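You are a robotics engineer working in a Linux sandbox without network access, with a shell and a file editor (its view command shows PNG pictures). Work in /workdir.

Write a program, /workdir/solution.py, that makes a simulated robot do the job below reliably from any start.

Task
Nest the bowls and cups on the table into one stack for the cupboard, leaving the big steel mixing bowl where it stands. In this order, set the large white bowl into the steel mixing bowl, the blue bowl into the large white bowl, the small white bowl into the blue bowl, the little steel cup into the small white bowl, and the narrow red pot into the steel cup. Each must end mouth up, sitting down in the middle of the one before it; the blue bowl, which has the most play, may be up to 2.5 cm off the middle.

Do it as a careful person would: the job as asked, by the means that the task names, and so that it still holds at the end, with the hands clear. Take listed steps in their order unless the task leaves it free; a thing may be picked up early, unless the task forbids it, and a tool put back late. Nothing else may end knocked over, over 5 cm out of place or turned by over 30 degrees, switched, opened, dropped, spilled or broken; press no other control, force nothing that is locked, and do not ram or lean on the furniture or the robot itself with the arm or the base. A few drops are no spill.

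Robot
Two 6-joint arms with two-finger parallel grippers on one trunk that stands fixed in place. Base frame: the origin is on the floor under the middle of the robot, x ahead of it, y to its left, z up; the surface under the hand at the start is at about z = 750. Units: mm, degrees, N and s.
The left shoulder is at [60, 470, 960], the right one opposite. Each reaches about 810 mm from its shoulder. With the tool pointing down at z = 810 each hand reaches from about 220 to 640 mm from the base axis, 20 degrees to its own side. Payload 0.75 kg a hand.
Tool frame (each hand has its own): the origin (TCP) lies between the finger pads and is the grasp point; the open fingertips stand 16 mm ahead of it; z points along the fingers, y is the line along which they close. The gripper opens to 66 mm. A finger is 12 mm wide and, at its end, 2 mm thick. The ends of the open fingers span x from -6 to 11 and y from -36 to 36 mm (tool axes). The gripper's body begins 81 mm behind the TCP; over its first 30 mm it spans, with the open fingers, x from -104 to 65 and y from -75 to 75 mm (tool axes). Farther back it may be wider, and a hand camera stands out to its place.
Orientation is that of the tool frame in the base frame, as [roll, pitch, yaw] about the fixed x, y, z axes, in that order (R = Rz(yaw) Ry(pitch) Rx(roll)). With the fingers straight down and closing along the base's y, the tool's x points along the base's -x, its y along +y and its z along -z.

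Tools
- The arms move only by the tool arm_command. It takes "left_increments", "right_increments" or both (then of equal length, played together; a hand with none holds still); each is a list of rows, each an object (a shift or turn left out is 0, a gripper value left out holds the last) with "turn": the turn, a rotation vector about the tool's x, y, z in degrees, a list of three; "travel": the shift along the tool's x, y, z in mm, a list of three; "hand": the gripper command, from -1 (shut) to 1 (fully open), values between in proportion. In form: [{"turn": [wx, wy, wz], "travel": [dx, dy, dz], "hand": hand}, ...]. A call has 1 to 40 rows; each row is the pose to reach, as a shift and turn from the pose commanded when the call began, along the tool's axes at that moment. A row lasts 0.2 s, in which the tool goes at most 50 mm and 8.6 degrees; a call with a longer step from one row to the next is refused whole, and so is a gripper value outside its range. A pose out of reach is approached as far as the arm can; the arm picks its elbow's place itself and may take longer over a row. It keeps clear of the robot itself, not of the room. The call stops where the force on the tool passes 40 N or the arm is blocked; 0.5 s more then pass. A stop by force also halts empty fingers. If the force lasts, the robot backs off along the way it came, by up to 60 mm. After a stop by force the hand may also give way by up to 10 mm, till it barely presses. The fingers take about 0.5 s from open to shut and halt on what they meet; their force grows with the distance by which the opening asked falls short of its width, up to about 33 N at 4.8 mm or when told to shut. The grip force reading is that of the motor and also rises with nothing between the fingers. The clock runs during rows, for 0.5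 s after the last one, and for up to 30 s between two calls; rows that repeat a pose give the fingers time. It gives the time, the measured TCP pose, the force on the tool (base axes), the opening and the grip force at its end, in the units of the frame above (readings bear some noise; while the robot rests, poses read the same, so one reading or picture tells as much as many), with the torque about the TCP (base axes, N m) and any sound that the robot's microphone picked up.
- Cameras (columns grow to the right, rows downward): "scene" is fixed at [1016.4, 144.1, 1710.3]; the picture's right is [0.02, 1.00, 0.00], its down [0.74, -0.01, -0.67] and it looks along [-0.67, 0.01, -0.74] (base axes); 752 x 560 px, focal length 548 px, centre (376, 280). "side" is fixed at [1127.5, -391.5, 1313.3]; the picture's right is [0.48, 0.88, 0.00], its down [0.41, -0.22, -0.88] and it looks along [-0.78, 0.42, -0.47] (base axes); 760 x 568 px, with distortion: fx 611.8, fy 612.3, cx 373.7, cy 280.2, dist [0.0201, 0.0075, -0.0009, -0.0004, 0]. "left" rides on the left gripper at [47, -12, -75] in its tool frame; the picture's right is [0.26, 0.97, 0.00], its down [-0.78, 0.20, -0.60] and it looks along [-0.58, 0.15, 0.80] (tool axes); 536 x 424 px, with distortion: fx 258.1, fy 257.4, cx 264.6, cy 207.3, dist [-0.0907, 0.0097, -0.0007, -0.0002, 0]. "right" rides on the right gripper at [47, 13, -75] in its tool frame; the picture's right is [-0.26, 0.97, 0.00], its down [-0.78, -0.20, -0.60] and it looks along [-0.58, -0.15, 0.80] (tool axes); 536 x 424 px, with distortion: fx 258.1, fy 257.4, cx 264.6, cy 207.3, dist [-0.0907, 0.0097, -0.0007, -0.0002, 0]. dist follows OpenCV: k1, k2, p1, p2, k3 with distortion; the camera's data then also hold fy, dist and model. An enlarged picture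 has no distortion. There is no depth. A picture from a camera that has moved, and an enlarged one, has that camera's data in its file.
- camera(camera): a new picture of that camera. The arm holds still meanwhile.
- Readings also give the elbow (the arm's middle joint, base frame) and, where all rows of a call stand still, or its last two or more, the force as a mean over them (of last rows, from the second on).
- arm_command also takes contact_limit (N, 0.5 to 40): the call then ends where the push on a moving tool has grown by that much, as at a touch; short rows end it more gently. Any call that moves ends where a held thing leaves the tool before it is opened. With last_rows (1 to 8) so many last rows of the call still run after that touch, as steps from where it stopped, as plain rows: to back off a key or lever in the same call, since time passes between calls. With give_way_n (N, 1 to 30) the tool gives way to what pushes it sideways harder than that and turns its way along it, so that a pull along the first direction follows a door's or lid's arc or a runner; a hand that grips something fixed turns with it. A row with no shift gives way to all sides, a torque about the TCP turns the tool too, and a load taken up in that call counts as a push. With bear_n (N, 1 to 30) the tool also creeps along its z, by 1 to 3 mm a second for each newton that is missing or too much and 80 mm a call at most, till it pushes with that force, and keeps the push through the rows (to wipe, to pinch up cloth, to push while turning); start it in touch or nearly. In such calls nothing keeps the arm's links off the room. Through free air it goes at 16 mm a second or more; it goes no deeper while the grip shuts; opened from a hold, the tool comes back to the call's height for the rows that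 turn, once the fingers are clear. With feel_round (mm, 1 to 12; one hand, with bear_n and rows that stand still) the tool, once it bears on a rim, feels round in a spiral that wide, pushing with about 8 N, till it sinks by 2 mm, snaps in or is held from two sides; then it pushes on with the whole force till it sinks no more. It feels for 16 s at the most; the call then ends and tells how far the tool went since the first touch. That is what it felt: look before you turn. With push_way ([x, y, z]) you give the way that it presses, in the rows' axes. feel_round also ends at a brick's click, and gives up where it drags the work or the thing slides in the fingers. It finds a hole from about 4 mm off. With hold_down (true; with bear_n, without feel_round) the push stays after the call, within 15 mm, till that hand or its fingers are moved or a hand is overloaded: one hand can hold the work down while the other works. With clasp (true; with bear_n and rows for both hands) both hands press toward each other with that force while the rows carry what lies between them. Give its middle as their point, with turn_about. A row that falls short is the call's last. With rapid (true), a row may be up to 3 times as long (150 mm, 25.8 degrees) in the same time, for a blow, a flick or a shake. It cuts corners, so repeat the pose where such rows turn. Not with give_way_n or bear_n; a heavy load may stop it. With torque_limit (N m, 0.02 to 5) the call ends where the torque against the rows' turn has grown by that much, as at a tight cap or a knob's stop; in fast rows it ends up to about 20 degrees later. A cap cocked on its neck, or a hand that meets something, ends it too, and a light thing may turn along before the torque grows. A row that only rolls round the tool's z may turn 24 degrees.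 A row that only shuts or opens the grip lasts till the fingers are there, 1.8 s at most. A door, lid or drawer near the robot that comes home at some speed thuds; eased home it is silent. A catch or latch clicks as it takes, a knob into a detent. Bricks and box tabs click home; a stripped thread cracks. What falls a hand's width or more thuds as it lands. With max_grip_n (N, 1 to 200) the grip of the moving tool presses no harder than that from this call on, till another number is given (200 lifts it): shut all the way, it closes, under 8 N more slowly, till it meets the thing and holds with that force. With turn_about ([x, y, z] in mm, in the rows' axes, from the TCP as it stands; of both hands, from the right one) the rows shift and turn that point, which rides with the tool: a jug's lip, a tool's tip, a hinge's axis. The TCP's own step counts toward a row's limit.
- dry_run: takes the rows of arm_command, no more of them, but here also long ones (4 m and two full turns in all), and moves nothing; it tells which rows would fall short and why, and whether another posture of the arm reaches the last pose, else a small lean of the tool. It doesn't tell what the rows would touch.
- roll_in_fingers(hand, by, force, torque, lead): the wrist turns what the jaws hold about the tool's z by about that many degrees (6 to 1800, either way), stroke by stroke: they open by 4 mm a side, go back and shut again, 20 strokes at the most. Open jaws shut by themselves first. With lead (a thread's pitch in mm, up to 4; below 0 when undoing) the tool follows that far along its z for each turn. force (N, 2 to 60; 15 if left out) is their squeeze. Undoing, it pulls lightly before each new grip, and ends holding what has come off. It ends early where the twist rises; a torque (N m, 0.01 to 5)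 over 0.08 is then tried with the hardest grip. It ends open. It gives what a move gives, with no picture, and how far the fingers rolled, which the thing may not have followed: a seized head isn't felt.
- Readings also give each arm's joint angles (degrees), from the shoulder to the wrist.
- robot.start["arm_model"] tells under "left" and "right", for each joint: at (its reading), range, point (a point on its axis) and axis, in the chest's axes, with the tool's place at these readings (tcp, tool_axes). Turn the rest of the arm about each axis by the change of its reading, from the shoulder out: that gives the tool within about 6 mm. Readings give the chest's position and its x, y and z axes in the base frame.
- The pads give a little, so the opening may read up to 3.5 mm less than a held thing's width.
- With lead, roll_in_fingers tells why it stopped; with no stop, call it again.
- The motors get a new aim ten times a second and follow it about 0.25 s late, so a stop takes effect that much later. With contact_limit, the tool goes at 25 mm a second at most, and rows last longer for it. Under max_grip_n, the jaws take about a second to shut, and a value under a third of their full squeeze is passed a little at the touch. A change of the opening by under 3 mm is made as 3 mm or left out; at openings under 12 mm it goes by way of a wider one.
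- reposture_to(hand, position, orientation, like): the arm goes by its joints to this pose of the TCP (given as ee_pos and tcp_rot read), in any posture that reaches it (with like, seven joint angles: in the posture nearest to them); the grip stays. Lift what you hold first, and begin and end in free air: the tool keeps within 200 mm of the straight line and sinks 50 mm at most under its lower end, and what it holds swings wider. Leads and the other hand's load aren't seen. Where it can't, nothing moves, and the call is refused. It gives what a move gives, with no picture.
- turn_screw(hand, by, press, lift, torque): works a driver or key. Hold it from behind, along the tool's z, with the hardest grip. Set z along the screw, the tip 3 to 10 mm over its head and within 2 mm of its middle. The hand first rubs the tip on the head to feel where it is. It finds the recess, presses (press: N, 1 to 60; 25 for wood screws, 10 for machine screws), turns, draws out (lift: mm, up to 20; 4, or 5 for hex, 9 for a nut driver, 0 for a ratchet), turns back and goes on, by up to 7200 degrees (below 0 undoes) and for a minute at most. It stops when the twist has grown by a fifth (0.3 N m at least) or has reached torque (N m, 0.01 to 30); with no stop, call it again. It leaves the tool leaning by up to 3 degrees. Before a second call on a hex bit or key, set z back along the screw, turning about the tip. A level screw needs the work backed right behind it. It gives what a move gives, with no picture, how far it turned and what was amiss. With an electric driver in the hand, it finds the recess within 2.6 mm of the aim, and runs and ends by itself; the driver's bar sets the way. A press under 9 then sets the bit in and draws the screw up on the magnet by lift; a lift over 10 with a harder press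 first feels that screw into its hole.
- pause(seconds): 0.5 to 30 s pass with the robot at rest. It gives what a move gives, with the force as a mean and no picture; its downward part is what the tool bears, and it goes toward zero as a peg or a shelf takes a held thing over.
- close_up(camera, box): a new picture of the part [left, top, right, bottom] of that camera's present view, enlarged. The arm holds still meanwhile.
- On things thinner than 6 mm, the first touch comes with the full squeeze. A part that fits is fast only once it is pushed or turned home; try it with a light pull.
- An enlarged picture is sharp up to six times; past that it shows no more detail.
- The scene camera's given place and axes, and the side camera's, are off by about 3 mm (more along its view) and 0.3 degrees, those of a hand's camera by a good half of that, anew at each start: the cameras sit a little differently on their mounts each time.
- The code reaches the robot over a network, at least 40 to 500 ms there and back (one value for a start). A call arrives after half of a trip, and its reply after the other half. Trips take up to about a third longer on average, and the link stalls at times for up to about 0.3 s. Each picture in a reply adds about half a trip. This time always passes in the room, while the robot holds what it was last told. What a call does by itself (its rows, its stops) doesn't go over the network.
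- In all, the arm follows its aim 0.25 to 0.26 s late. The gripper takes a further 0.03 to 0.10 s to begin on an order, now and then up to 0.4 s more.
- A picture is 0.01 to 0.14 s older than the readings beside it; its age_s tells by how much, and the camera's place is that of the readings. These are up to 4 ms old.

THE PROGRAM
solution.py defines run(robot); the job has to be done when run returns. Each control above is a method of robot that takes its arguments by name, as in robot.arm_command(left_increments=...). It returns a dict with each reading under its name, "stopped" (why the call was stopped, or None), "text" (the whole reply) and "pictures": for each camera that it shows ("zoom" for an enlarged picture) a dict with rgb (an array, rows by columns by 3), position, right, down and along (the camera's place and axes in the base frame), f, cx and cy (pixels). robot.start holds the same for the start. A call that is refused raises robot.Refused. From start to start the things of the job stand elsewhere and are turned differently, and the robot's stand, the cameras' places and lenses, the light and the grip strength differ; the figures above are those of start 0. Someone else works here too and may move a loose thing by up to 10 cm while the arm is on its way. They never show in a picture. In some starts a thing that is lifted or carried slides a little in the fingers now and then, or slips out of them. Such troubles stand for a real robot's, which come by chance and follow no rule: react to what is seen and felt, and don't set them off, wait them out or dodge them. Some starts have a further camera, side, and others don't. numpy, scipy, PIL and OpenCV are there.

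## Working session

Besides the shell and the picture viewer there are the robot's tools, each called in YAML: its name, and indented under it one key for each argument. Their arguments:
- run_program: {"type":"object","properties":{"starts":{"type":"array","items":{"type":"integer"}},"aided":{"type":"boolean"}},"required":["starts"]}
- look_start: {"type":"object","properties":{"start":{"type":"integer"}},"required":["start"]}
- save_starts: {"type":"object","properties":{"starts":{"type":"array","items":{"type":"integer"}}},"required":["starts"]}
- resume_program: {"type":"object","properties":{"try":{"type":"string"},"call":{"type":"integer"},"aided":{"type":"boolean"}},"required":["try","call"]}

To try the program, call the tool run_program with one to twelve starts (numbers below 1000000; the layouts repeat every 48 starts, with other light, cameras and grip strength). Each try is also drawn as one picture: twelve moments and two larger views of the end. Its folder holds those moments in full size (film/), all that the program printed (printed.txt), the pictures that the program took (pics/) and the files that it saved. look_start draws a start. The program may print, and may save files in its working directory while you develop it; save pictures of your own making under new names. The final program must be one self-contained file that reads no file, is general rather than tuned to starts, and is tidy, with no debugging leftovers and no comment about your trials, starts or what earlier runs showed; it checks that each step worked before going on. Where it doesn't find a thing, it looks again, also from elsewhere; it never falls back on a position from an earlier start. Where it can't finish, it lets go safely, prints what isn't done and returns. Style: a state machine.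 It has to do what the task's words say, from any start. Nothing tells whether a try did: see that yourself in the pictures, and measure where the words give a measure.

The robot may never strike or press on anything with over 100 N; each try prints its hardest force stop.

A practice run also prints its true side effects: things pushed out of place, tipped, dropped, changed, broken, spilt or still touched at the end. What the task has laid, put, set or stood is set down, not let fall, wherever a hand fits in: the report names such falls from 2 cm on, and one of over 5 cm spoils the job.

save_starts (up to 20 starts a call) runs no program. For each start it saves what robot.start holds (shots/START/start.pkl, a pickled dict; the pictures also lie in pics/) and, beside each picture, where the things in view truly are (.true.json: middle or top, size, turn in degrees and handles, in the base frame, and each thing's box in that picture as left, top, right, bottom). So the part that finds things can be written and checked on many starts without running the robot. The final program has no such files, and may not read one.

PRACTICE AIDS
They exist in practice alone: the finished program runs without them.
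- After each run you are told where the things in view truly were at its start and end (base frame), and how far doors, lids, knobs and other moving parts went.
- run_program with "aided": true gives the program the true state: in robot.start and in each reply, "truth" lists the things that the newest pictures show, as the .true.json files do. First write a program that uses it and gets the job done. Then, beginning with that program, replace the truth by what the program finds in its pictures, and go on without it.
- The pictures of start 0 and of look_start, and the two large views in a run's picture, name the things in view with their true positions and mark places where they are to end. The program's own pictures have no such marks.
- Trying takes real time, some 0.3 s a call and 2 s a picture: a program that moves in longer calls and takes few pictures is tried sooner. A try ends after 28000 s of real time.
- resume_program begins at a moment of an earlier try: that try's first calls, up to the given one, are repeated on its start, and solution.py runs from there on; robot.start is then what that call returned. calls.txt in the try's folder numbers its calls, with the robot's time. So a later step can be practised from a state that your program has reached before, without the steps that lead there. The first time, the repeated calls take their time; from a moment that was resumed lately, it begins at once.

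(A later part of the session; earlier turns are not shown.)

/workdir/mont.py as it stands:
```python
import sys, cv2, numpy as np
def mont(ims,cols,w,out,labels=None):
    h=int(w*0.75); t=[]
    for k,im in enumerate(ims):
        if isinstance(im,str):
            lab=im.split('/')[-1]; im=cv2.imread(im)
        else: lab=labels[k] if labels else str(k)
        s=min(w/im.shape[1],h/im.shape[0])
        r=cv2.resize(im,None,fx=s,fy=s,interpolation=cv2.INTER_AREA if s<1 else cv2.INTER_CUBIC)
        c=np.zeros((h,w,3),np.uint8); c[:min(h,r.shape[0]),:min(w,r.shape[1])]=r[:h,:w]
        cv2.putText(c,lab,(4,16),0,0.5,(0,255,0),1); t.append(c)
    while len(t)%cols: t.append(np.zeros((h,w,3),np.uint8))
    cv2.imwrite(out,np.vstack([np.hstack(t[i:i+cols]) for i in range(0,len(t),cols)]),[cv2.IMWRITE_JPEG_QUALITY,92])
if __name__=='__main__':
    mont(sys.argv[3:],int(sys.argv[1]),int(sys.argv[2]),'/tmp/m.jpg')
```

```bash
cd /workdir && cat src/e_job.py
```

```text
# -------------------------------------------------------------------- the job

WORK_MIDDLE, WORK_SPAN = (480.0, 0.0), (310, 520)
FIXED_CAMERA_DOUBT = np.diag([4, 4, 4, 0.35, 0.35, 0.35])
MOST_TROUBLES = 3    # with one vessel


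class Job:
    """The state machine. Each state is a method that returns the next state."""

    def __init__(self, robot):
        self.robot = robot
        self.arms = [Arm(robot, hand) for hand in HANDS]
        self.fixed_cameras = [name for name in ("scene", "side") if name in robot.start["pictures"]]
        self.scene = View(robot.start["pictures"]["scene"])
        self.rims = {}     # where each vessel that is not in a hand was last seen
        self.level = 1     # so many vessels make up the stack
        self.troubles = {vessel: 0 for vessel in STACK}
        self.pinch = self.setting = self.taken_from = None

    def run(self):
        state = self.prepare
        while state:
            try:
                state = state()
            except (Trouble, self.robot.Refused) as trouble:
                print(f"{state.__name__}: {trouble}")
                state = self.after_trouble(state)

    def after_trouble(self, state):
        if state == self.give_up:
            return None
        self.troubles[self.vessel] += 1
        return self.give_up if self.troubles[self.vessel] > MOST_TROUBLES else self.recover

    @property
    def vessel(self):
        return STACK[min(self.level, len(STACK) - 1)]

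    @property
    def known(self):
        return list(self.rims.values())

    @property
    def carried(self):
        return [arm.load for arm in self.arms if arm.held]

    @property
    def seat(self):
        return seat_in(self.rims[STACK[self.level - 1]], self.vessel)

    # ---- seeing

    def align(self, view, pivot, doubt):
        """Correct the view's camera by the rims in it, and follow vessels that have been moved.

        Gives the vessels seen and the covariance of the correction.
        """
        given = view.frame
        for again in (True, False):
            view.frame = given
            motion, covariance = fit_rims(view, self.known, self.carried, pivot, doubt)
            view.frame = np.linalg.inv(twist(motion, pivot)) @ given
            marks = {rim.vessel: support(view, rim, self.known + self.carried) for rim in self.known}
            seen = [vessel for vessel, (share, borne) in marks.items() if share > 0.1 and borne > 0.6]
            missing = [vessel for vessel, (share, borne) in marks.items() if share > 0.25 and borne <= 0.6]
            if sum(marks[vessel][0] for vessel in seen) < 0.15:
                view.frame, seen = given, []
            if not (again and self.follow(view, missing, seen)):
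                break
        for vessel in seen:
            if marks[vessel][0] > 0.45 and vessel in STACK[self.level:]:
                self.rims[vessel] = refit(view, self.rims[vessel], self.known + self.carried, [1, 1, 0, 0, 0, 0])
        return seen, covariance

    def follow(self, view, missing, seen):
        """Look round for vessels that are not where they were. Tells whether any was found."""
        stack, moved = STACK[:self.level], False
        if any(vessel in seen for vessel in stack):
            missing = [vessel for vessel in missing if vessel not in stack]
        for vessel in missing:
            if vessel in stack[1:]:
                continue
            found, merit = search(view, self.rims[vessel], self.known + self.carried, (135, 135))
            if merit > 0.65:
                offset = (found.centre - self.rims[vessel].centre) * [1, 1, 0]
                for member in stack if vessel in stack else [vessel]:
                    self.rims[member] = self.rims[member].moved(pose(np.eye(3), offset))
                moved = True
        return moved

    def room_view(self, picture):
        view = View(picture)
        for arm in self.arms:
            view.mask_limb(arm.limb, 130)
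        return view

    def look_from_room(self, camera="scene"):
        view = self.room_view(self.robot.camera(camera=camera)["pictures"][camera])
        return view, self.align(view, view.eye, FIXED_CAMERA_DOUBT)[0]

    def look_closely(self, rims):
        """An enlarged picture of these rims from the scene camera."""
        rings = self.scene.project(np.vstack([rim.centre + (rim.vessel.radius + 25) * rim.spokes(24) for rim in rims]))
        middle, half = (rings.max(0) + rings.min(0)) / 2, np.maximum(np.ptp(rings, axis=0) / 2, [72, 54])
        box = np.clip([middle - half, middle + half], 0, self.scene.size).astype(int)
        return self.room_view(self.robot.close_up(camera="scene", box=box.ravel().tolist())["pictures"]["zoom"])

    def measure_stack(self, vessels):
        """Fit these rims one by one in an enlarged picture. Gives it and the vessels that it bears out."""
        view, seen = self.look_closely([self.rims[MIXING_BOWL]] + self.carried), []
        for vessel in vessels:
            rim, tilt = self.rims[vessel], 0 if vessel is MIXING_BOWL else 5 if vessel.radius < 50 else 1.5
            rim, (share, borne) = refit_from_afar(view, rim, self.known + self.carried, rim.foot, 7, tilt)
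            if share > 0.25 and borne > 0.6:
                self.rims[vessel] = rim
                seen.append(vessel)
        self.closeup = view
        return view, seen

    def look(self, arm):
        """A picture from a hand: tells where the hand, what it holds and the vessels round it are."""
        view, tool = arm.view(), arm.tool
        held_seen = arm.held and self.find_held(view, arm)
        before, sensitivity = arm.pose_doubt()
        seen, after = self.align(view, tool[:3, 3], np.linalg.cholesky(before))
        if seen:
            motion = motion_between(tool, view.frame @ np.linalg.inv(arm.camera_mount))
            arm.learn(motion, after, before, sensitivity)
        return view, seen + ([arm.held.vessel] if held_seen else [])

    def find_held(self, view, arm):
        """Fit the held vessel, which may have slid in the fingers. Tells whether enough of it shows."""
        tool = arm.tool
        doubt = np.kron(np.eye(2), tool[:3, :3]) * [2, 1.5, 2.5, 3, 4, 5]
        fits = []
        for scale in (1, 2.5):
            rim = refit(view, arm.load, [], scale * doubt, tool[:3, 3])
            fits.append((*support(view, rim, []), rim))
            if fits[-1][1] > 0.85:
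                break
        share, borne, rim = max(fits, key=lambda fit: fit[1])
        if borne > 0.6:
            arm.held = rim.moved(np.linalg.inv(tool))
        return borne > 0.6 and share > 0.3

    def watch_load(self, over_stack=False):
        """See how the held vessel hangs; where the hand's camera shows too little, from the scene camera."""
        arm, seen = self.arm, self.look(self.arm)[1]
        if self.vessel in seen and (not over_stack or any(vessel in seen for vessel in STACK[:self.level])):
            return
        view, seen = self.measure_stack(STACK[:self.level]) if over_stack else (self.look_closely(self.carried), [])
        if over_stack and not seen:
            raise Trouble("the stack is not where it was")
        pinched = arm.tool[:3, 3]
        rim, (share, borne) = refit_from_afar(view, arm.load, self.known, pinched, 10, 3)
        self.closeup = view
        if share < 0.25 or borne < 0.6:
            raise Trouble(f"the {self.vessel.name} does not hang as it should")
        # A tilt is laid to the vessel's swinging in the fingers, a shift to the arm.
        tilt = Rotation.align_vectors([rim.axis], [arm.load.axis])[0].as_rotvec(degrees=True)
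        arm.held = arm.load.moved(np.linalg.inv(arm.tool) @ twist(np.r_[0, 0, 0, tilt], pinched))
        arm.errors[9:12] += rim.centre - arm.load.centre

    def search_table(self, view):
        """Add the vessels that this view shows standing on the table."""
        for vessel in (*STACK[:4], RED_POT, STEEL_CUP):
            if vessel not in self.rims:
                anywhere = Rim(vessel, np.r_[WORK_MIDDLE, TABLE_Z + vessel.height], UP)
                found, merit = search(view, anywhere, self.known, WORK_SPAN)
                if merit > 0.6:
                    self.rims[vessel] = replace(found, centre=np.r_[found.centre[:2], anywhere.centre[2]])

    # ---- moving

    def raise_hand(self, arm):
        if arm.tool[2, 3] < TRAVEL_Z - 10:
            arm.move(arm.raised(arm.tool, (TRAVEL_Z - arm.tool[2, 3]) * UP), pace=20)
        arm.get_in_step()

    def park(self, arm):
        if np.abs(arm.joints - PARKED).max() > 6:
            self.raise_hand(arm)
            arm.go(PARKED, 40, OPENING)

    def overlook(self, arm, x, y):
        """Look down on the table from over this place (y counts toward the arm's own side)."""
        self.raise_hand(arm)
        facing = turn(2, 180 - 50 * arm.side) @ turn(0, 180) @ turn(1, 15)
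        arm.move(pose(facing, (x, arm.side * y, 1060)), pace=40, gap=14)
        return self.look(arm)

    def over_seat(self, height):
        """The tool pose that has the held vessel this far over its seat."""
        arm, seat = self.arm, self.seat
        return arm.raised(carried_to(self.setting.tool, arm.held, seat, rock=self.setting.rock), height * seat.axis)

    def let_go(self):
        """Open just enough to free the wall, and draw the fingers off it."""
        arm, vessel = self.arm, self.arm.held.vessel
        arm.take_load(None)
        arm.set_gap(LOOSENED)
        away = -(arm.tool[:3, :3] @ turn(1, -self.pinch.swing))[:, 2]
        arm.move(arm.raised(arm.tool, (vessel.bite + 15) * away), pace=5)

    # ---- the states

    def prepare(self):
        """Let each hand find out where it truly is, and take both out of the scene camera's way."""
        self.search_table(self.scene)
        for arm in self.arms:
            self.overlook(arm, 340, 210)
            self.park(arm)
        return self.survey

    def survey(self):
        """Find every vessel, from the room's cameras or else from the hands."""
        for camera in self.fixed_cameras:
            if camera == "scene" or len(self.rims) < len(STACK):
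                self.search_table(self.look_from_room(camera)[0])
        for place in ((300, 120), (300, 330), (470, 250)):
            for arm in self.arms:
                if len(self.rims) < len(STACK):
                    self.search_table(self.overlook(arm, *place)[0])
                    self.park(arm)
        if len(self.rims) < len(STACK):
            raise Trouble("cannot find the " + ", ".join(v.name for v in STACK if v not in self.rims))
        return self.choose

    def choose(self):
        """Pick the hand and the pinch for the next vessel."""
        pinches = plan_pinches(self.arms, self.rims[self.vessel], self.seat, self.known)
        if not pinches:
            raise Trouble(f"no hand can bring the {self.vessel.name} to the stack")
        self.pinch, self.arm = pinches[0], pinches[0].arm
        return self.approach

    def approach(self):
        """Bring the open fingers astride the wall, looking again at each stage."""
        arm, pinch, vessel = self.arm, self.pinch, self.vessel
        planned = self.rims[vessel].centre
        arm.move(pinch.lookout(self.rims[vessel]), pace=40, gap=OPENING)
        for clear in (16, None, None, None, None):
            if vessel not in self.look(arm)[1] or np.linalg.norm(self.rims[vessel].centre - planned) > 20:
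                raise Trouble(f"the {vessel.name} is not where it was")
            goal = pinch.tool(self.rims[vessel], clear)
            miss = motion_between(arm.tool, goal)
            if np.linalg.norm(miss[:3]) < 3 and abs(miss[2]) < 1.8:
                break
            arm.move(goal, pace=12 if clear is None else 20, within=1.6 if clear is None else 4)
        return self.grip

    def grip(self):
        arm = self.arm
        self.taken_from = self.rims.pop(self.vessel)
        arm.take_load(self.taken_from.moved(np.linalg.inv(arm.tool)))
        arm.set_gap(0)
        self.look(arm)
        return self.lift

    def lift(self):
        """Raise the vessel to carrying height and see how it hangs."""
        arm = self.arm
        if arm.load.foot[2] < CARRY_Z - 5:
            arm.move(arm.raised(arm.tool, (CARRY_Z - arm.load.foot[2]) * UP), pace=14)
        arm.get_in_step()
        self.watch_load()
        return self.carry

    def carry(self):
        arm = self.arm
        self.setting = plan_setting(arm, arm.tool, arm.held, self.seat, self.known)
        if self.setting is None:
            raise Trouble(f"the {self.vessel.name} cannot be set in as it is held")
        arm.move(self.over_seat(CARRY_Z - self.seat.foot[2]), pace=25)
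        return self.lower

    def lower(self):
        """Go down the container's axis by stages, centring at each."""
        arm, planned = self.arm, self.seat.centre
        self.look_from_room()
        self.look(arm)
        for height, pace, within in ((entry_height(self.vessel), 15, 3), (6, 6, self.vessel.aim)):
            for _ in range(4):
                if np.linalg.norm(self.seat.centre - planned) > 15:
                    return self.lift
                arm.move(self.over_seat(height), pace, within)
                self.watch_load(over_stack=True)
                if distance_between(arm.tool, self.over_seat(height)) < 1.5 * within:
                    break
        return self.release

    def release(self):
        arm = self.arm
        arm.move(self.over_seat(-3), pace=3)
        self.look(arm)
        self.rims[self.vessel] = self.seat
        self.let_go()
        self.park(arm)
        self.level += 1
        return self.inspect

    def inspect(self):
        self.look_from_room()
        self.measure_stack(STACK[:self.level])
        return self.choose if self.level < len(STACK) else None

    def recover(self):
        arm = self.arm
        arm.read(self.robot.pause(seconds=1))
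        if arm.held and arm.pinching:
            return self.lift
        if arm.held:
            self.let_go()
        for arm in self.arms:
            self.park(arm)
        return self.survey

    def give_up(self):
        return None


def run(robot):
    Job(robot).run()
```

```bash
cd /workdir && cat src/b_vision.py
```

```text
# --------------------------------------------------------------------- vision

# Sections of a finger in the tool frame: z, least x, most x, thickness.
FINGER = ((16, -5, 7, 2), (-10, -12, 13, 15), (-30, -19, 19, 22), (-42, -22, 24, 32), (-58, -28, 27, 30))
CUP_FLOOR = (71.0, 32.0)    # depth under the rim, and radius


def ramp(value, low, high):
    return np.clip((value - low) / (high - low), 0, 1)


def camera_pose(picture):
    axes = np.column_stack([picture["right"], picture["down"], picture["along"]])
    return pose(Rotation.from_matrix(axes).as_matrix(), picture["position"])


class View:
    """A picture with its camera, and the colour and edge maps made from it."""

    def __init__(self, picture):
        self.frame = camera_pose(picture)
        self.focal = np.array([picture["f"], picture.get("fy", picture["f"])])
        self.middle = np.array([picture["cx"], picture["cy"]]) - 0.5
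        self.dist = picture.get("dist", np.zeros(5))
        self.rgb = cv2.GaussianBlur(np.asarray(picture["rgb"], np.float32), (0, 0), 0.7)
        self.size = np.array(self.rgb.shape[1::-1])
        self.clear = np.pad(np.ones(self.size[::-1] - 6, np.uint8), 3)
        red, green, blue = cv2.split(self.rgb)
        least, most = self.rgb.min(2), self.rgb.max(2)
        grey = ramp((most - least) / (most + 10), 0.42, 0.25)
        # How well a pixel matches a colour, and a shade in which a rim of that colour stands out.
        self.match = {
            "steel": grey,
            "white": grey * ramp(least, 70, 120),
            "blue": ramp((blue - red) / (most + 10), 0.02, 0.2),
            "red": ramp((red - green) / (most + 10), 0.25, 0.45)
            * ramp((green - blue) / (most - least + 5), 0.32, 0.2),
        }
        self.shade = {"steel": least, "white": least, "blue": blue - 0.8 * red,
                      "red": red - 1.6 * green + 0.6 * blue, "light": self.rgb.mean(2)}
        self._slopes = {}

    @property
    def eye(self):
        return self.frame[:3, 3]

    def project(self, points):
        local = (points - self.eye) @ self.frame[:3, :3]
        depth = np.maximum(local[..., 2], 0.5 * np.hypot(local[..., 0], local[..., 1]) + 1e-6)
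        x, y = local[..., 0] / depth, local[..., 1] / depth
        k1, k2, p1, p2, k3 = self.dist
        r2 = x * x + y * y
        gain = 1 + r2 * (k1 + r2 * (k2 + r2 * k3)) + 2 * (p1 * y + p2 * x)
        return np.stack([x * gain + p2 * r2, y * gain + p1 * r2], -1) * self.focal + self.middle

    def mask_fingers(self, tool, gap):
        for side in (1, -1):
            sections = [self.project(apply(tool, [(x, side * (gap / 2 + y), z)
                                                  for x in (least, most) for y in (0, thickness)]))
                        for z, least, most, thickness in FINGER]
            for pair in zip(sections, sections[1:]):
                hull = cv2.convexHull(np.vstack(pair).astype(np.int32))
                cv2.fillConvexPoly(self.clear, hull, 0)
                cv2.polylines(self.clear, [hull], True, 0, 16)

    def mask_limb(self, points, width):
        thickness = width * self.focal[0] / np.linalg.norm(points - self.eye, axis=1).min()
        cv2.polylines(self.clear, [self.project(points).astype(np.int32)], False, 0, int(thickness))

    def at(self, image, pixels):
        index = np.clip(np.rint(pixels).astype(int), 0, self.size - 1)
        return image[index[..., 1], index[..., 0]]

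    def sees(self, points, obstacles):
        seen = self.at(self.clear, self.project(points)) > 0
        for rim in obstacles:
            seen &= ~rim.hides(self.eye, points)
        return seen

    def slope(self, shade, spread=0):
        """Gradient of a shade; with a spread, levelled to about unit size and smeared."""
        if (shade, spread) not in self._slopes:
            slope = np.dstack([cv2.Sobel(self.shade[shade], -1, *way, scale=1 / 8) for way in ((1, 0), (0, 1))])
            if spread:
                slope /= np.linalg.norm(slope, axis=2, keepdims=True) + 6
                slope = cv2.GaussianBlur(slope, (0, 0), spread) * np.float32(np.hypot(1, 0.7 * spread))
            self._slopes[shade, spread] = slope
        return self._slopes[shade, spread]


@dataclass
class Contour:
    """Visible points of one edge of a rim, with normals that point off the rim's top."""
    shade: str
    colour: str
    worth: float
    points: np.ndarray
    pixels: np.ndarray
    normals: np.ndarray
    share: float


def contours(view, rim, obstacles, count=96):
    """The outer and the inner edge of a rim and, in the steel cup, the edge of its bright floor."""
    vessel, spokes = rim.vessel, rim.spokes(count)
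    others = [other for other in obstacles if other.vessel is not vessel]
    circles = [(0, vessel.radius, 1, vessel.colour, 1.0),
               (0, vessel.radius - vessel.lip, -1, "light", 1.0 if vessel.radius < 50 else 0.3)]
    if vessel is STEEL_CUP:
        circles.append((*CUP_FLOOR, 1, "light", 0.9))
    edges = []
    for depth, radius, way, shade, worth in circles:
        points = rim.centre - depth * rim.axis + radius * spokes
        pixels = view.project(points)
        along = view.project(points + np.cross(rim.axis, spokes)) - pixels
        normals = unit(along[:, ::-1] * [1, -1])
        across = ((view.project(points + spokes) - pixels) * normals).sum(1, keepdims=True)
        normals *= way * np.sign(across)
        if depth:
            sight = view.eye - points
            at_mouth = points + sight * depth / (sight @ rim.axis)[:, None]
            seen = view.sees(points, others) & (rim.cylindrical(at_mouth)[1] < vessel.radius - 5)
        else:
            seen = view.sees(points, others) & view.sees(points + 1.5 * way * spokes, others)
            # Blur pushes the two edges of a rim apart where it is thinner than three pixels.
            pixels = pixels + normals * 0.25 * np.maximum(3 - vessel.lip * np.abs(across), 0)
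        edges.append(Contour(shade, vessel.colour, worth, points[seen], pixels[seen], normals[seen], seen.mean()))
    return edges


def edge_candidates(view, edge, reach, keep=4):
    """Offsets along the normals, and weights, of the likeliest edges near a contour."""
    steps = np.arange(-reach - 1, reach + 2)
    probes = (edge.pixels[:, None] + steps[:, None] * edge.normals[:, None]).astype(np.float32)
    slope = cv2.remap(view.slope(edge.shade), probes, None, cv2.INTER_LINEAR)
    fall = -(slope * edge.normals[:, None]).sum(2)
    square = ramp(fall / (np.linalg.norm(slope, axis=2) + 1e-3), 0.8, 0.96)
    colour = np.maximum(*(view.at(view.match[edge.colour], probes - back * edge.normals[:, None]) for back in (1, 3)))
    strength = np.maximum(fall - 1, 0)
    weight = strength / (strength + 5) * square * (0.25 + 0.75 * colour) * view.at(view.clear, probes)
    before, here, after = fall[:, :-2], fall[:, 1:-1], fall[:, 2:]
    weight = weight[:, 1:-1] * ((here >= before) & (here > after))
    offset = steps[1:-1] + np.clip(0.5 * (after - before) / np.maximum(2 * here - before - after, 1e-3), -1, 1)
    best = np.argsort(-weight, axis=1)[:, :keep]
    return np.take_along_axis(offset, best, 1), np.take_along_axis(weight, best, 1)


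def pixel_flow(view, points, pivot):
    """How the points' pixels move with a small [shift, turn] about the pivot."""
    nudges = [np.broadcast_to(axis, points.shape) for axis in np.eye(3)]
    nudges += [np.radians(np.cross(axis, points - pivot)) for axis in np.eye(3)]
    return np.moveaxis(view.project(points + 0.1 * np.array(nudges)) - view.project(points), 0, -1) * 10


def support(view, rim, obstacles):
    """The share of a rim that is in view, and how well the picture's edges bear it out."""
    edges = [edge for edge in contours(view, rim, obstacles) if edge.worth == 1 and len(edge.points) > 3]
    scores = [0.0]
    for edge in edges:
        offset, weight = edge_candidates(view, edge, 4)
        slack = 1.2 + 0.4 * view.focal[0] / np.linalg.norm(edge.points - view.eye, axis=1, keepdims=True)
        scores.append(float(np.mean((ramp(weight, 0.05, 0.35) * (np.abs(offset) < slack)).max(1))))
    return (edges[0].share if edges else 0.0), max(scores)


def best_guesses(view, edges, flows, spread, keep=40):
    """Of many random motions (in standard deviations), those that lay the contours on edges."""
    random = np.random.default_rng(0)
    guesses = random.normal(size=(2500, flows[0].shape[2])) * random.uniform(0.2, 1.4, (2500, 1))
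    score = -0.25 * (guesses ** 2).sum(1)
    for edge, flow in zip(edges, flows):
        if edge.worth == 1:
            pixels = edge.pixels[::2] + np.moveaxis(flow[::2] @ guesses.T, 2, 0)
            fall = -(view.at(view.slope(edge.shade, spread), pixels) * edge.normals[::2]).sum(2)
            score += (np.clip(fall, 0, 0.8) * view.at(view.clear, pixels)).sum(1)
    return np.vstack([np.zeros(guesses.shape[1]), guesses[np.argsort(-score)[:keep]]])


def fit_rims(view, rims, obstacles, pivot, doubt):
    """The [shift, turn] about the pivot that lays the rims on the picture's edges, and its covariance.

    The columns of doubt are the motions by which they may be off, one standard deviation each.
    """
    estimate, stiffness = np.zeros(doubt.shape[1]), np.eye(doubt.shape[1])
    for stage, widths in enumerate(((5, 4, 3, 2.5, 2, 1.5, 1.5), (2.5, 2, 1.5, 1.2), (1.2, 1.0, 1.0))):
        motion = twist(doubt @ estimate, pivot)
        placed = [rim.moved(motion) for rim in rims]
        edges = [edge for rim in placed for edge in contours(view, rim, placed + obstacles) if len(edge.points) > 3]
        if not edges:
            break
        flows = [pixel_flow(view, edge.points, apply(motion, pivot)) @ doubt for edge in edges]
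        jacobian = np.vstack([np.einsum("ni,nip->np", edge.normals, flow) for edge, flow in zip(edges, flows)])
        trials, reach = estimate[None], 6
        if stage == 0:
            reach = int(np.clip(3 * np.median(np.linalg.norm(jacobian, axis=1)), 6, 45))
            trials = best_guesses(view, edges, flows, 4 if reach > 15 else 2)
        found = [edge_candidates(view, edge, reach, keep=6) for edge in edges]
        offset = np.vstack([pair[0] for pair in found])
        weight = np.vstack([pair[1] for pair in found])
        worth = np.concatenate([np.full(len(edge.points), edge.worth) for edge in edges])
        for width in np.minimum(widths, reach / 3):
            miss = offset - ((trials - estimate) @ jacobian.T)[..., None]
            pull = weight * np.exp(-0.5 * (miss / width) ** 2)
            total = pull.sum(2)
            trust = 0.5 * worth * total / (total + 0.25) / width ** 2
            weighted = trust[:, None] * jacobian.T
            push = weighted @ ((pull * miss).sum(2) / (total + 1e-9))[..., None] - trials[..., None]
            normal = weighted @ jacobian + np.eye(len(estimate))
            trials = trials + np.linalg.solve(normal, push)[..., 0]
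        best = np.argmax(np.log1p(pull.max(2) / 0.25) @ worth - (trials ** 2).sum(1))
        estimate, stiffness = trials[best], normal[best]
    return doubt @ estimate, doubt @ np.linalg.solve(stiffness, doubt.T)


def refit(view, rim, obstacles, doubt, pivot=None):
    """One rim, fitted by itself; doubt is a matrix as for fit_rims, or its diagonal."""
    doubt = np.diag(doubt) if np.ndim(doubt) == 1 else doubt
    others = [other for other in obstacles if other.vessel is not rim.vessel]
    pivot = rim.centre if pivot is None else pivot
    return rim.moved(twist(fit_rims(view, [rim], others, pivot, doubt)[0], pivot))


def refit_from_afar(view, rim, obstacles, pivot, spread, tilt):
    """One rim and its support. A far camera tells no depth, so the pivot keeps its height."""
    others = [other for other in obstacles if other.vessel is not rim.vessel]
    motion = fit_rims(view, [rim], others, pivot, np.diag([spread, spread, 5, tilt, tilt, 0]))[0]
    rim, sight = rim.moved(twist(motion, pivot)), rim.centre - view.eye
    return replace(rim, centre=rim.centre - sight * motion[2] / sight[2]), support(view, rim, others)


def filling(view, rim, centres, obstacles):
    """For the rim put at each of the centres, how much of its mouth shows its colour."""
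    disc = np.vstack([share * rim.vessel.radius * rim.spokes(count) for share, count in ((0.4, 5), (0.8, 11))])
    points = centres[..., None, :] + disc
    seen = view.sees(points, obstacles)
    match = view.at(view.match[rim.vessel.colour], view.project(points))
    return (match * seen).sum(-1) / np.maximum(seen.sum(-1), 5)


def search(view, rim, obstacles, span):
    """Look for an upright vessel within span (x, y) of a rim. Gives the best place and its merit."""
    vessel = rim.vessel
    others = [other for other in obstacles if other.vessel is not vessel]
    step = max(3.0, vessel.radius / 14)
    xs, ys = np.meshgrid(*(np.arange(-reach, reach + 1, step) for reach in span))
    centres = rim.centre + np.column_stack([xs.ravel(), ys.ravel(), np.zeros(xs.size)])
    for other in others:
        if abs(other.foot[2] - rim.foot[2]) < 3:
            room = 0.75 * (other.vessel.radius + vessel.radius)
            centres = centres[np.linalg.norm((centres - other.centre)[:, :2], axis=1) > room]
    centres = centres[filling(view, rim, centres, []) > 0.35]
    spokes = rim.spokes(24)
    points = centres[:, None] + vessel.radius * spokes
    seen = view.sees(points, others)
    pixels = view.project(points)
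    normals = unit(view.project(points + spokes) - pixels)
    spread = int(np.clip(0.6 * step * view.focal[0] / np.linalg.norm(rim.centre - view.eye), 1, 4))
    fall = -(view.at(view.slope(vessel.colour, spread), pixels) * normals).sum(2)
    if vessel is STEEL_CUP:
        inner = view.project(points - vessel.lip * spokes) - normals
        fall = np.maximum(fall, (view.at(view.slope("light", spread), inner) * normals).sum(2))
    score = (np.clip(fall, 0, 0.6) * seen).sum(1) / (seen.sum(1) + 6)
    best, merit = None, 0.0
    for _ in range(5):
        if not np.any(score > 0.1):
            break
        centre = centres[np.argmax(score)]
        score[np.linalg.norm(centres - centre, axis=1) < 0.4 * vessel.radius] = 0
        found = refit(view, replace(rim, centre=centre), others, [step, step, 1, 0, 0, 0])
        share, borne = support(view, found, others)
        value = borne * ramp(share, 0.1, 0.5) * ramp(filling(view, found, found.centre, others), 0.2, 0.7)
        if value > merit:
            best, merit = found, float(value)
    return best, merit
```

```bash
cd /workdir && cat debug.py && cat dev.py && cat t_plan.py && cat t_truth.py && ls runs
```

```text
# ======================= development only =======================
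import pickle as _pk, time as _time
np.set_printoptions(precision=1, suppress=True, linewidth=250)
_N = dict(zip(STACK, ['steel mixing bowl', 'serving bowl', 'fruit bowl', 'cereal bowl', 'dosing cup', 'spoon pot']))
_F = dict(zip(STACK, ['mixing bowl', 'serving bowl', 'fruit bowl', 'bowl', 'grinder cup', None]))
_out = open('dbg.txt', 'w'); _print = print
def _say(*a):
    import re
    _print(re.sub(r'\[ ', '[', re.sub(r' +', ' ', ' '.join(str(x) for x in a))), file=_out, flush=True)
def print(*a):
    _print(str(a[0])[:110]); _say('!!', *a)
class _Log:
    def __init__(s, robot):
        s.r = robot; s.start = robot.start; s.Refused = robot.Refused; s.f = open('log.pkl', 'wb'); s.tag = ''; s.n = 0; s.clock = 0; s.T = {}; s.fresh = {}
        s.dump('start', {}, robot.start)
    def dump(s, n, k, o):
        s.fresh = {(t['name'], 'centre' in t): t for t in o.get('truth', [])}; s.T.update(s.fresh); s.clock = o.get('clock', s.clock)
        if 'left_contact_force' in o: s.F = {h: round(np.linalg.norm(o[h + '_contact_force'])) for h in HANDS}
        o = dict(o); o['pictures'] = {c: dict(p, rgb=cv2.imencode('.jpg', p['rgb'], [cv2.IMWRITE_JPEG_QUALITY, 97, cv2.IMWRITE_JPEG_SAMPLING_FACTOR, cv2.IMWRITE_JPEG_SAMPLING_FACTOR_444])[1]) for c, p in o['pictures'].items()}
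        _pk.dump((n, s.tag, k, o), s.f); s.f.flush()
        extra = [l for l in o['text'].split('\n') if not l.startswith(('clock', 'left_', 'right_', 'chest', 'taken')) and 'joints allow' not in l and 'of its own' not in l]
        if extra: _say('   TEXT', s.n, n, extra)
    def __getattr__(s, n):
        def call(**k):
            o = getattr(s.r, n)(**k); s.n += 1; s.dump(n, k, o); return o
        return call
def _cmp(log, rim, T=None):
    T = T or log.fresh
    t = T.get((_N[rim.vessel], True))
    mid = rim.centre - rim.axis * rim.vessel.height / 2
    txt = f'mid {mid} ax {np.degrees(rim.axis[:2])}'
    if t:
        txt += f" err {mid - t['centre']} T.tilt {t['tilt']}"
        f = T.get((_F[rim.vessel], False))
        if f and t['tilt']: txt += f" {np.degrees(unit(np.array(t['centre']) - f['top'])[:2]).round()}"
    return txt
def _draw(view, rims, name):
    im = np.ascontiguousarray(view.rgb[:, :, ::-1].clip(0, 255).astype(np.uint8))
    for r in rims:
        for e in contours(view, r, rims)[:1]:
            for u in e.pixels: cv2.circle(im, (int(u[0] * 16), int(u[1] * 16)), 14, (0, 255, 0), -1, cv2.LINE_AA, 4)
    cv2.imwrite(name, im)
def _patch():
    look = Job.look
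    def look2(s, arm, *a, **k):
        before = arm.errors.copy(); t = _time.process_time()
        _pk.dump(('state', s.robot.tag, dict(hand=arm.hand, level=s.level, rims=[(STACK.index(r.vessel), r.centre, r.axis) for r in s.known], held=arm.held and (STACK.index(arm.held.vessel), arm.held.centre, arm.held.axis), errors=before, cov=arm.covariance.copy(), gap=arm.gap, looked=arm.looked_from), {'pictures': {}}), s.robot.f)
        view, seen = look(s, arm, *a, **k)
        rims = s.known + ([arm.held.moved(arm.tool)] if arm.held else [])
        su = ' '.join(f'{STACK.index(r.vessel)}:{a:.1f}/{b:.2f}' for r in rims for a, b in [support(view, r, rims)] if a > 0.05)
        _say(f' {s.robot.n} look', arm.hand[0], 'corr', motion_between(arm.true_pose(arm.joints, before), arm.tool), su, f'{_time.process_time() - t:.1f}s')
        if arm.held: _say('      held', arm.held.centre, np.degrees(arm.held.axis[:2]), 'gap', arm.gap, _cmp(s.robot, rims[-1]))
        _draw(view, rims, f'v{s.robot.n:03d}_{s.robot.tag}.jpg')
        return view, seen
    Job.look = look2
    watch = Job.watch_load
    def watch2(s, *a, **k):
        n = s.robot.n
        try: watch(s, *a, **k)
        finally:
            if s.robot.n > n + 1 and hasattr(s, 'closeup'):
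                rims = s.known + s.carried; _draw(s.closeup, rims, f'v{s.robot.n:03d}_afar.jpg')
                _say(f' {s.robot.n} afar', '%.1f/%.2f' % support(s.closeup, s.arm.load, rims), _cmp(s.robot, s.arm.load))
    Job.watch_load = watch2
    go = Arm.go
    _lagf = open('lag.txt', 'w')
    def go2(s, goal, *a, **k):
        try:
            go(s, goal, *a, **k)
            tool = s.as_read(s.joints); tq = np.zeros(6)
            if s.held: tq = -s.held.vessel.weight * np.degrees([apply(s.as_read(s.joints + n) - tool, s.held.centre)[2] for n in np.eye(6)]) / 1000
            _print(s.robot.tag, STACK.index(s.held.vessel) if s.held else 0, *s.joints, *(s.joints - s.commanded), *s.last_ways, *tq, *(s.joints - goal), file=_lagf, flush=True)
        finally: _say(f' {s.robot.n} go', s.hand[0], s.tool[:3, 3].round(), s.joints.round(), 'miss', motion_between(s.as_read(goal), s.as_read(s.joints)), 'F', s.robot.F[s.hand])
    Arm.go = go2
    import functools
    def wrap(name):
        f = getattr(Job, name)
        @functools.wraps(f)
        def g(s):
            s.robot.tag = name; _say(f'== {name} {s.vessel.name} call {s.robot.n} t={s.robot.clock}')
            r = f(s)
            if name == 'choose' and s.pinch: _say('   pinch', s.arm.hand, s.pinch.swing, s.pinch.outward)
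            if name == 'inspect':
                v = s.closeup; rims = [s.rims[x] for x in STACK if x in s.rims and np.hypot(*(s.rims[x].centre - s.rims[STACK[0]].centre)[:2]) < 120]
                _draw(v, rims, f'v{s.robot.n:03d}_inspect.jpg')
                for x in rims:
                    t = s.robot.T.get((_N[x.vessel], True))
                    _say('   STACK', x.vessel.name[:9], '%.1f/%.2f' % support(v, x, rims), _cmp(s.robot, x, s.robot.T), t and t['centre'])
            return r
        setattr(Job, name, g)
    names = list(Job.__dict__); names = names[names.index('prepare'):names.index('give_up') + 1]
    for name in names: wrap(name)
_patch()
def run(robot):
    Job(_Log(robot)).run()
import glob
from util import *
from mont import mont
import types,sys
_m=types.ModuleType('sol'); sys.modules['sol']=_m
exec(compile(''.join(open(f).read() for f in sorted(glob.glob('/workdir/src/*.py'))),'sol','exec'),_m.__dict__)
globals().update({k:v for k,v in _m.__dict__.items() if not k.startswith('__')})
np.set_printoptions(precision=2,suppress=True,linewidth=200)
def true_rims(T): return [Rim(v,np.r_[T[n]['centre'][:2],T[n]['foot_top_z'][0]+v.height],UP) for v,n in zip(STACK,NAMES)]
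def draw(view,rims,obst=(),col=(0,255,0),im=None,s=2):
    if im is None:
        im=cv2.resize(view.rgb[:,:,::-1].clip(0,255).astype(np.uint8),None,fx=s,fy=s,interpolation=cv2.INTER_CUBIC)
    for r in rims:
        for e in contours(view,r,list(rims)+list(obst)):
            if e.worth<1: continue
            for u in (e.pixels+0.5)*s-0.5: cv2.circle(im,(int(u[0]*16),int(u[1]*16)),24,col,-1,cv2.LINE_AA,4)
    return im
def pics(run):
    """call number -> (tag, picture, state before, truth)"""
    out={}; n=-1; st=None
    for name,tag,k,o in readlog(run):
        if name=='state': st=k; continue
        n+=1
        for c,p in o['pictures'].items():
            p=dict(p,rgb=cv2.imdecode(p['rgb'],1))
            if n==0: out['start_'+c]=p
            else: out[n]=(tag,p,st if c in HANDS else None,o.get('truth'),c)
        if n==0: out['start']=dict(o,pictures={c:out['start_'+c] for c in o['pictures']})
    return out
class FakeRobot:
    def __init__(s,P): s.start=P['start']; s.P=P
    def camera(s,camera): return {'pictures':{camera:s.pic}}
def restore(P,n):
    tag,p,st,truth,c=P[n]
    r=FakeRobot(P); r.pic=p
    job=Job(r); arm=job.arms[HANDS.index(st['hand'])]; job.arm=arm
    job.level=st['level']; job.rims={STACK[i]:Rim(STACK[i],c,a) for i,c,a in st['rims']}
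    arm.errors=st['errors'].copy(); arm.covariance=st['cov'].copy(); arm.gap=st['gap']; arm.looked_from=st['looked']
    arm.held=st['held'] and Rim(STACK[st['held'][0]],*st['held'][1:])
    return job,arm
from dev import *
import time
class R: pass
for i in map(int,sys.argv[1:]):
    s,T=load(i); r=R(); r.start=s; arms=[Arm(r,h) for h in HANDS]; rims=true_rims(T); t=time.time(); out=f'{i} {rims[0].centre[:2]}\n'
    for k in range(1,6):
        seat=seat_in(rims[k-1],STACK[k]); P=plan_pinches(arms,rims[k],seat,rims); oth=rims[:k]+rims[k+1:]
        if not P: out+=f'   {k} NONE\n'
        else:
            p=P[0]; tool=p.tool(rims[k]); 
            w=p.wall(rims[k]); droop=rims[k].moved(twist(np.r_[0,0,0,(3 if k<4 else 1)*np.cross(p.outward,UP)],tool[:3,3]))
            S=plan_setting(p.arm,tool,droop.moved(np.linalg.inv(tool)),seat,oth)
            out+=f'   {k} {p.arm.hand[0]} sw{p.swing} {p.arm.joints_for(tool).astype(int)} cl{np.round(clearance(tool,oth,30))} -> '+(f'{p.arm.joints_for(S.tool).astype(int)} cl{np.round(clearance(S.tool,oth,13))} rock{S.rock} c{S.cost:.0f}\n' if S else 'NO SETTING\n')
        rims[k]=seat
    print(out,round(time.time()-t,1),end=' | ')
import sys, numpy as np
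from util import readlog
N=['steel mixing bowl','mixing bowl','serving bowl','fruit bowl','cereal bowl','dosing cup','spoon pot']
L=[r for r in readlog(sys.argv[1]) if r[0]!='state']
a,b=int(sys.argv[2]),int(sys.argv[3])
for i,(n,tag,k,o) in enumerate(L):
    if a<=i<=b and o.get('truth'):
        s=''
        for t in o['truth']:
            if t['name'] in N:
                p=t.get('centre',t.get('top'))
                if len(sys.argv)>4 and abs(p[0]-float(sys.argv[4]))>60: continue
                s+=f" {t['name'][:4]}{'' if 'centre' in t else '_f'}({p[0]:.0f},{p[1]:.0f},{p[2]:.0f})"+(f"t{t['tilt']}" if t.get('tilt') else '')+(f"y{t['turn']:.0f}" if 'turn' in t and 'centre' in t else '')
        print(i,n[:6],tag[:5],s)
004_start4
005_start9
006_start9
007_start9
008_start3
008_start9
009_start9
010_start1
010_start2
010_start26
010_start9
011_start1
011_start2
011_start26
011_start5
```

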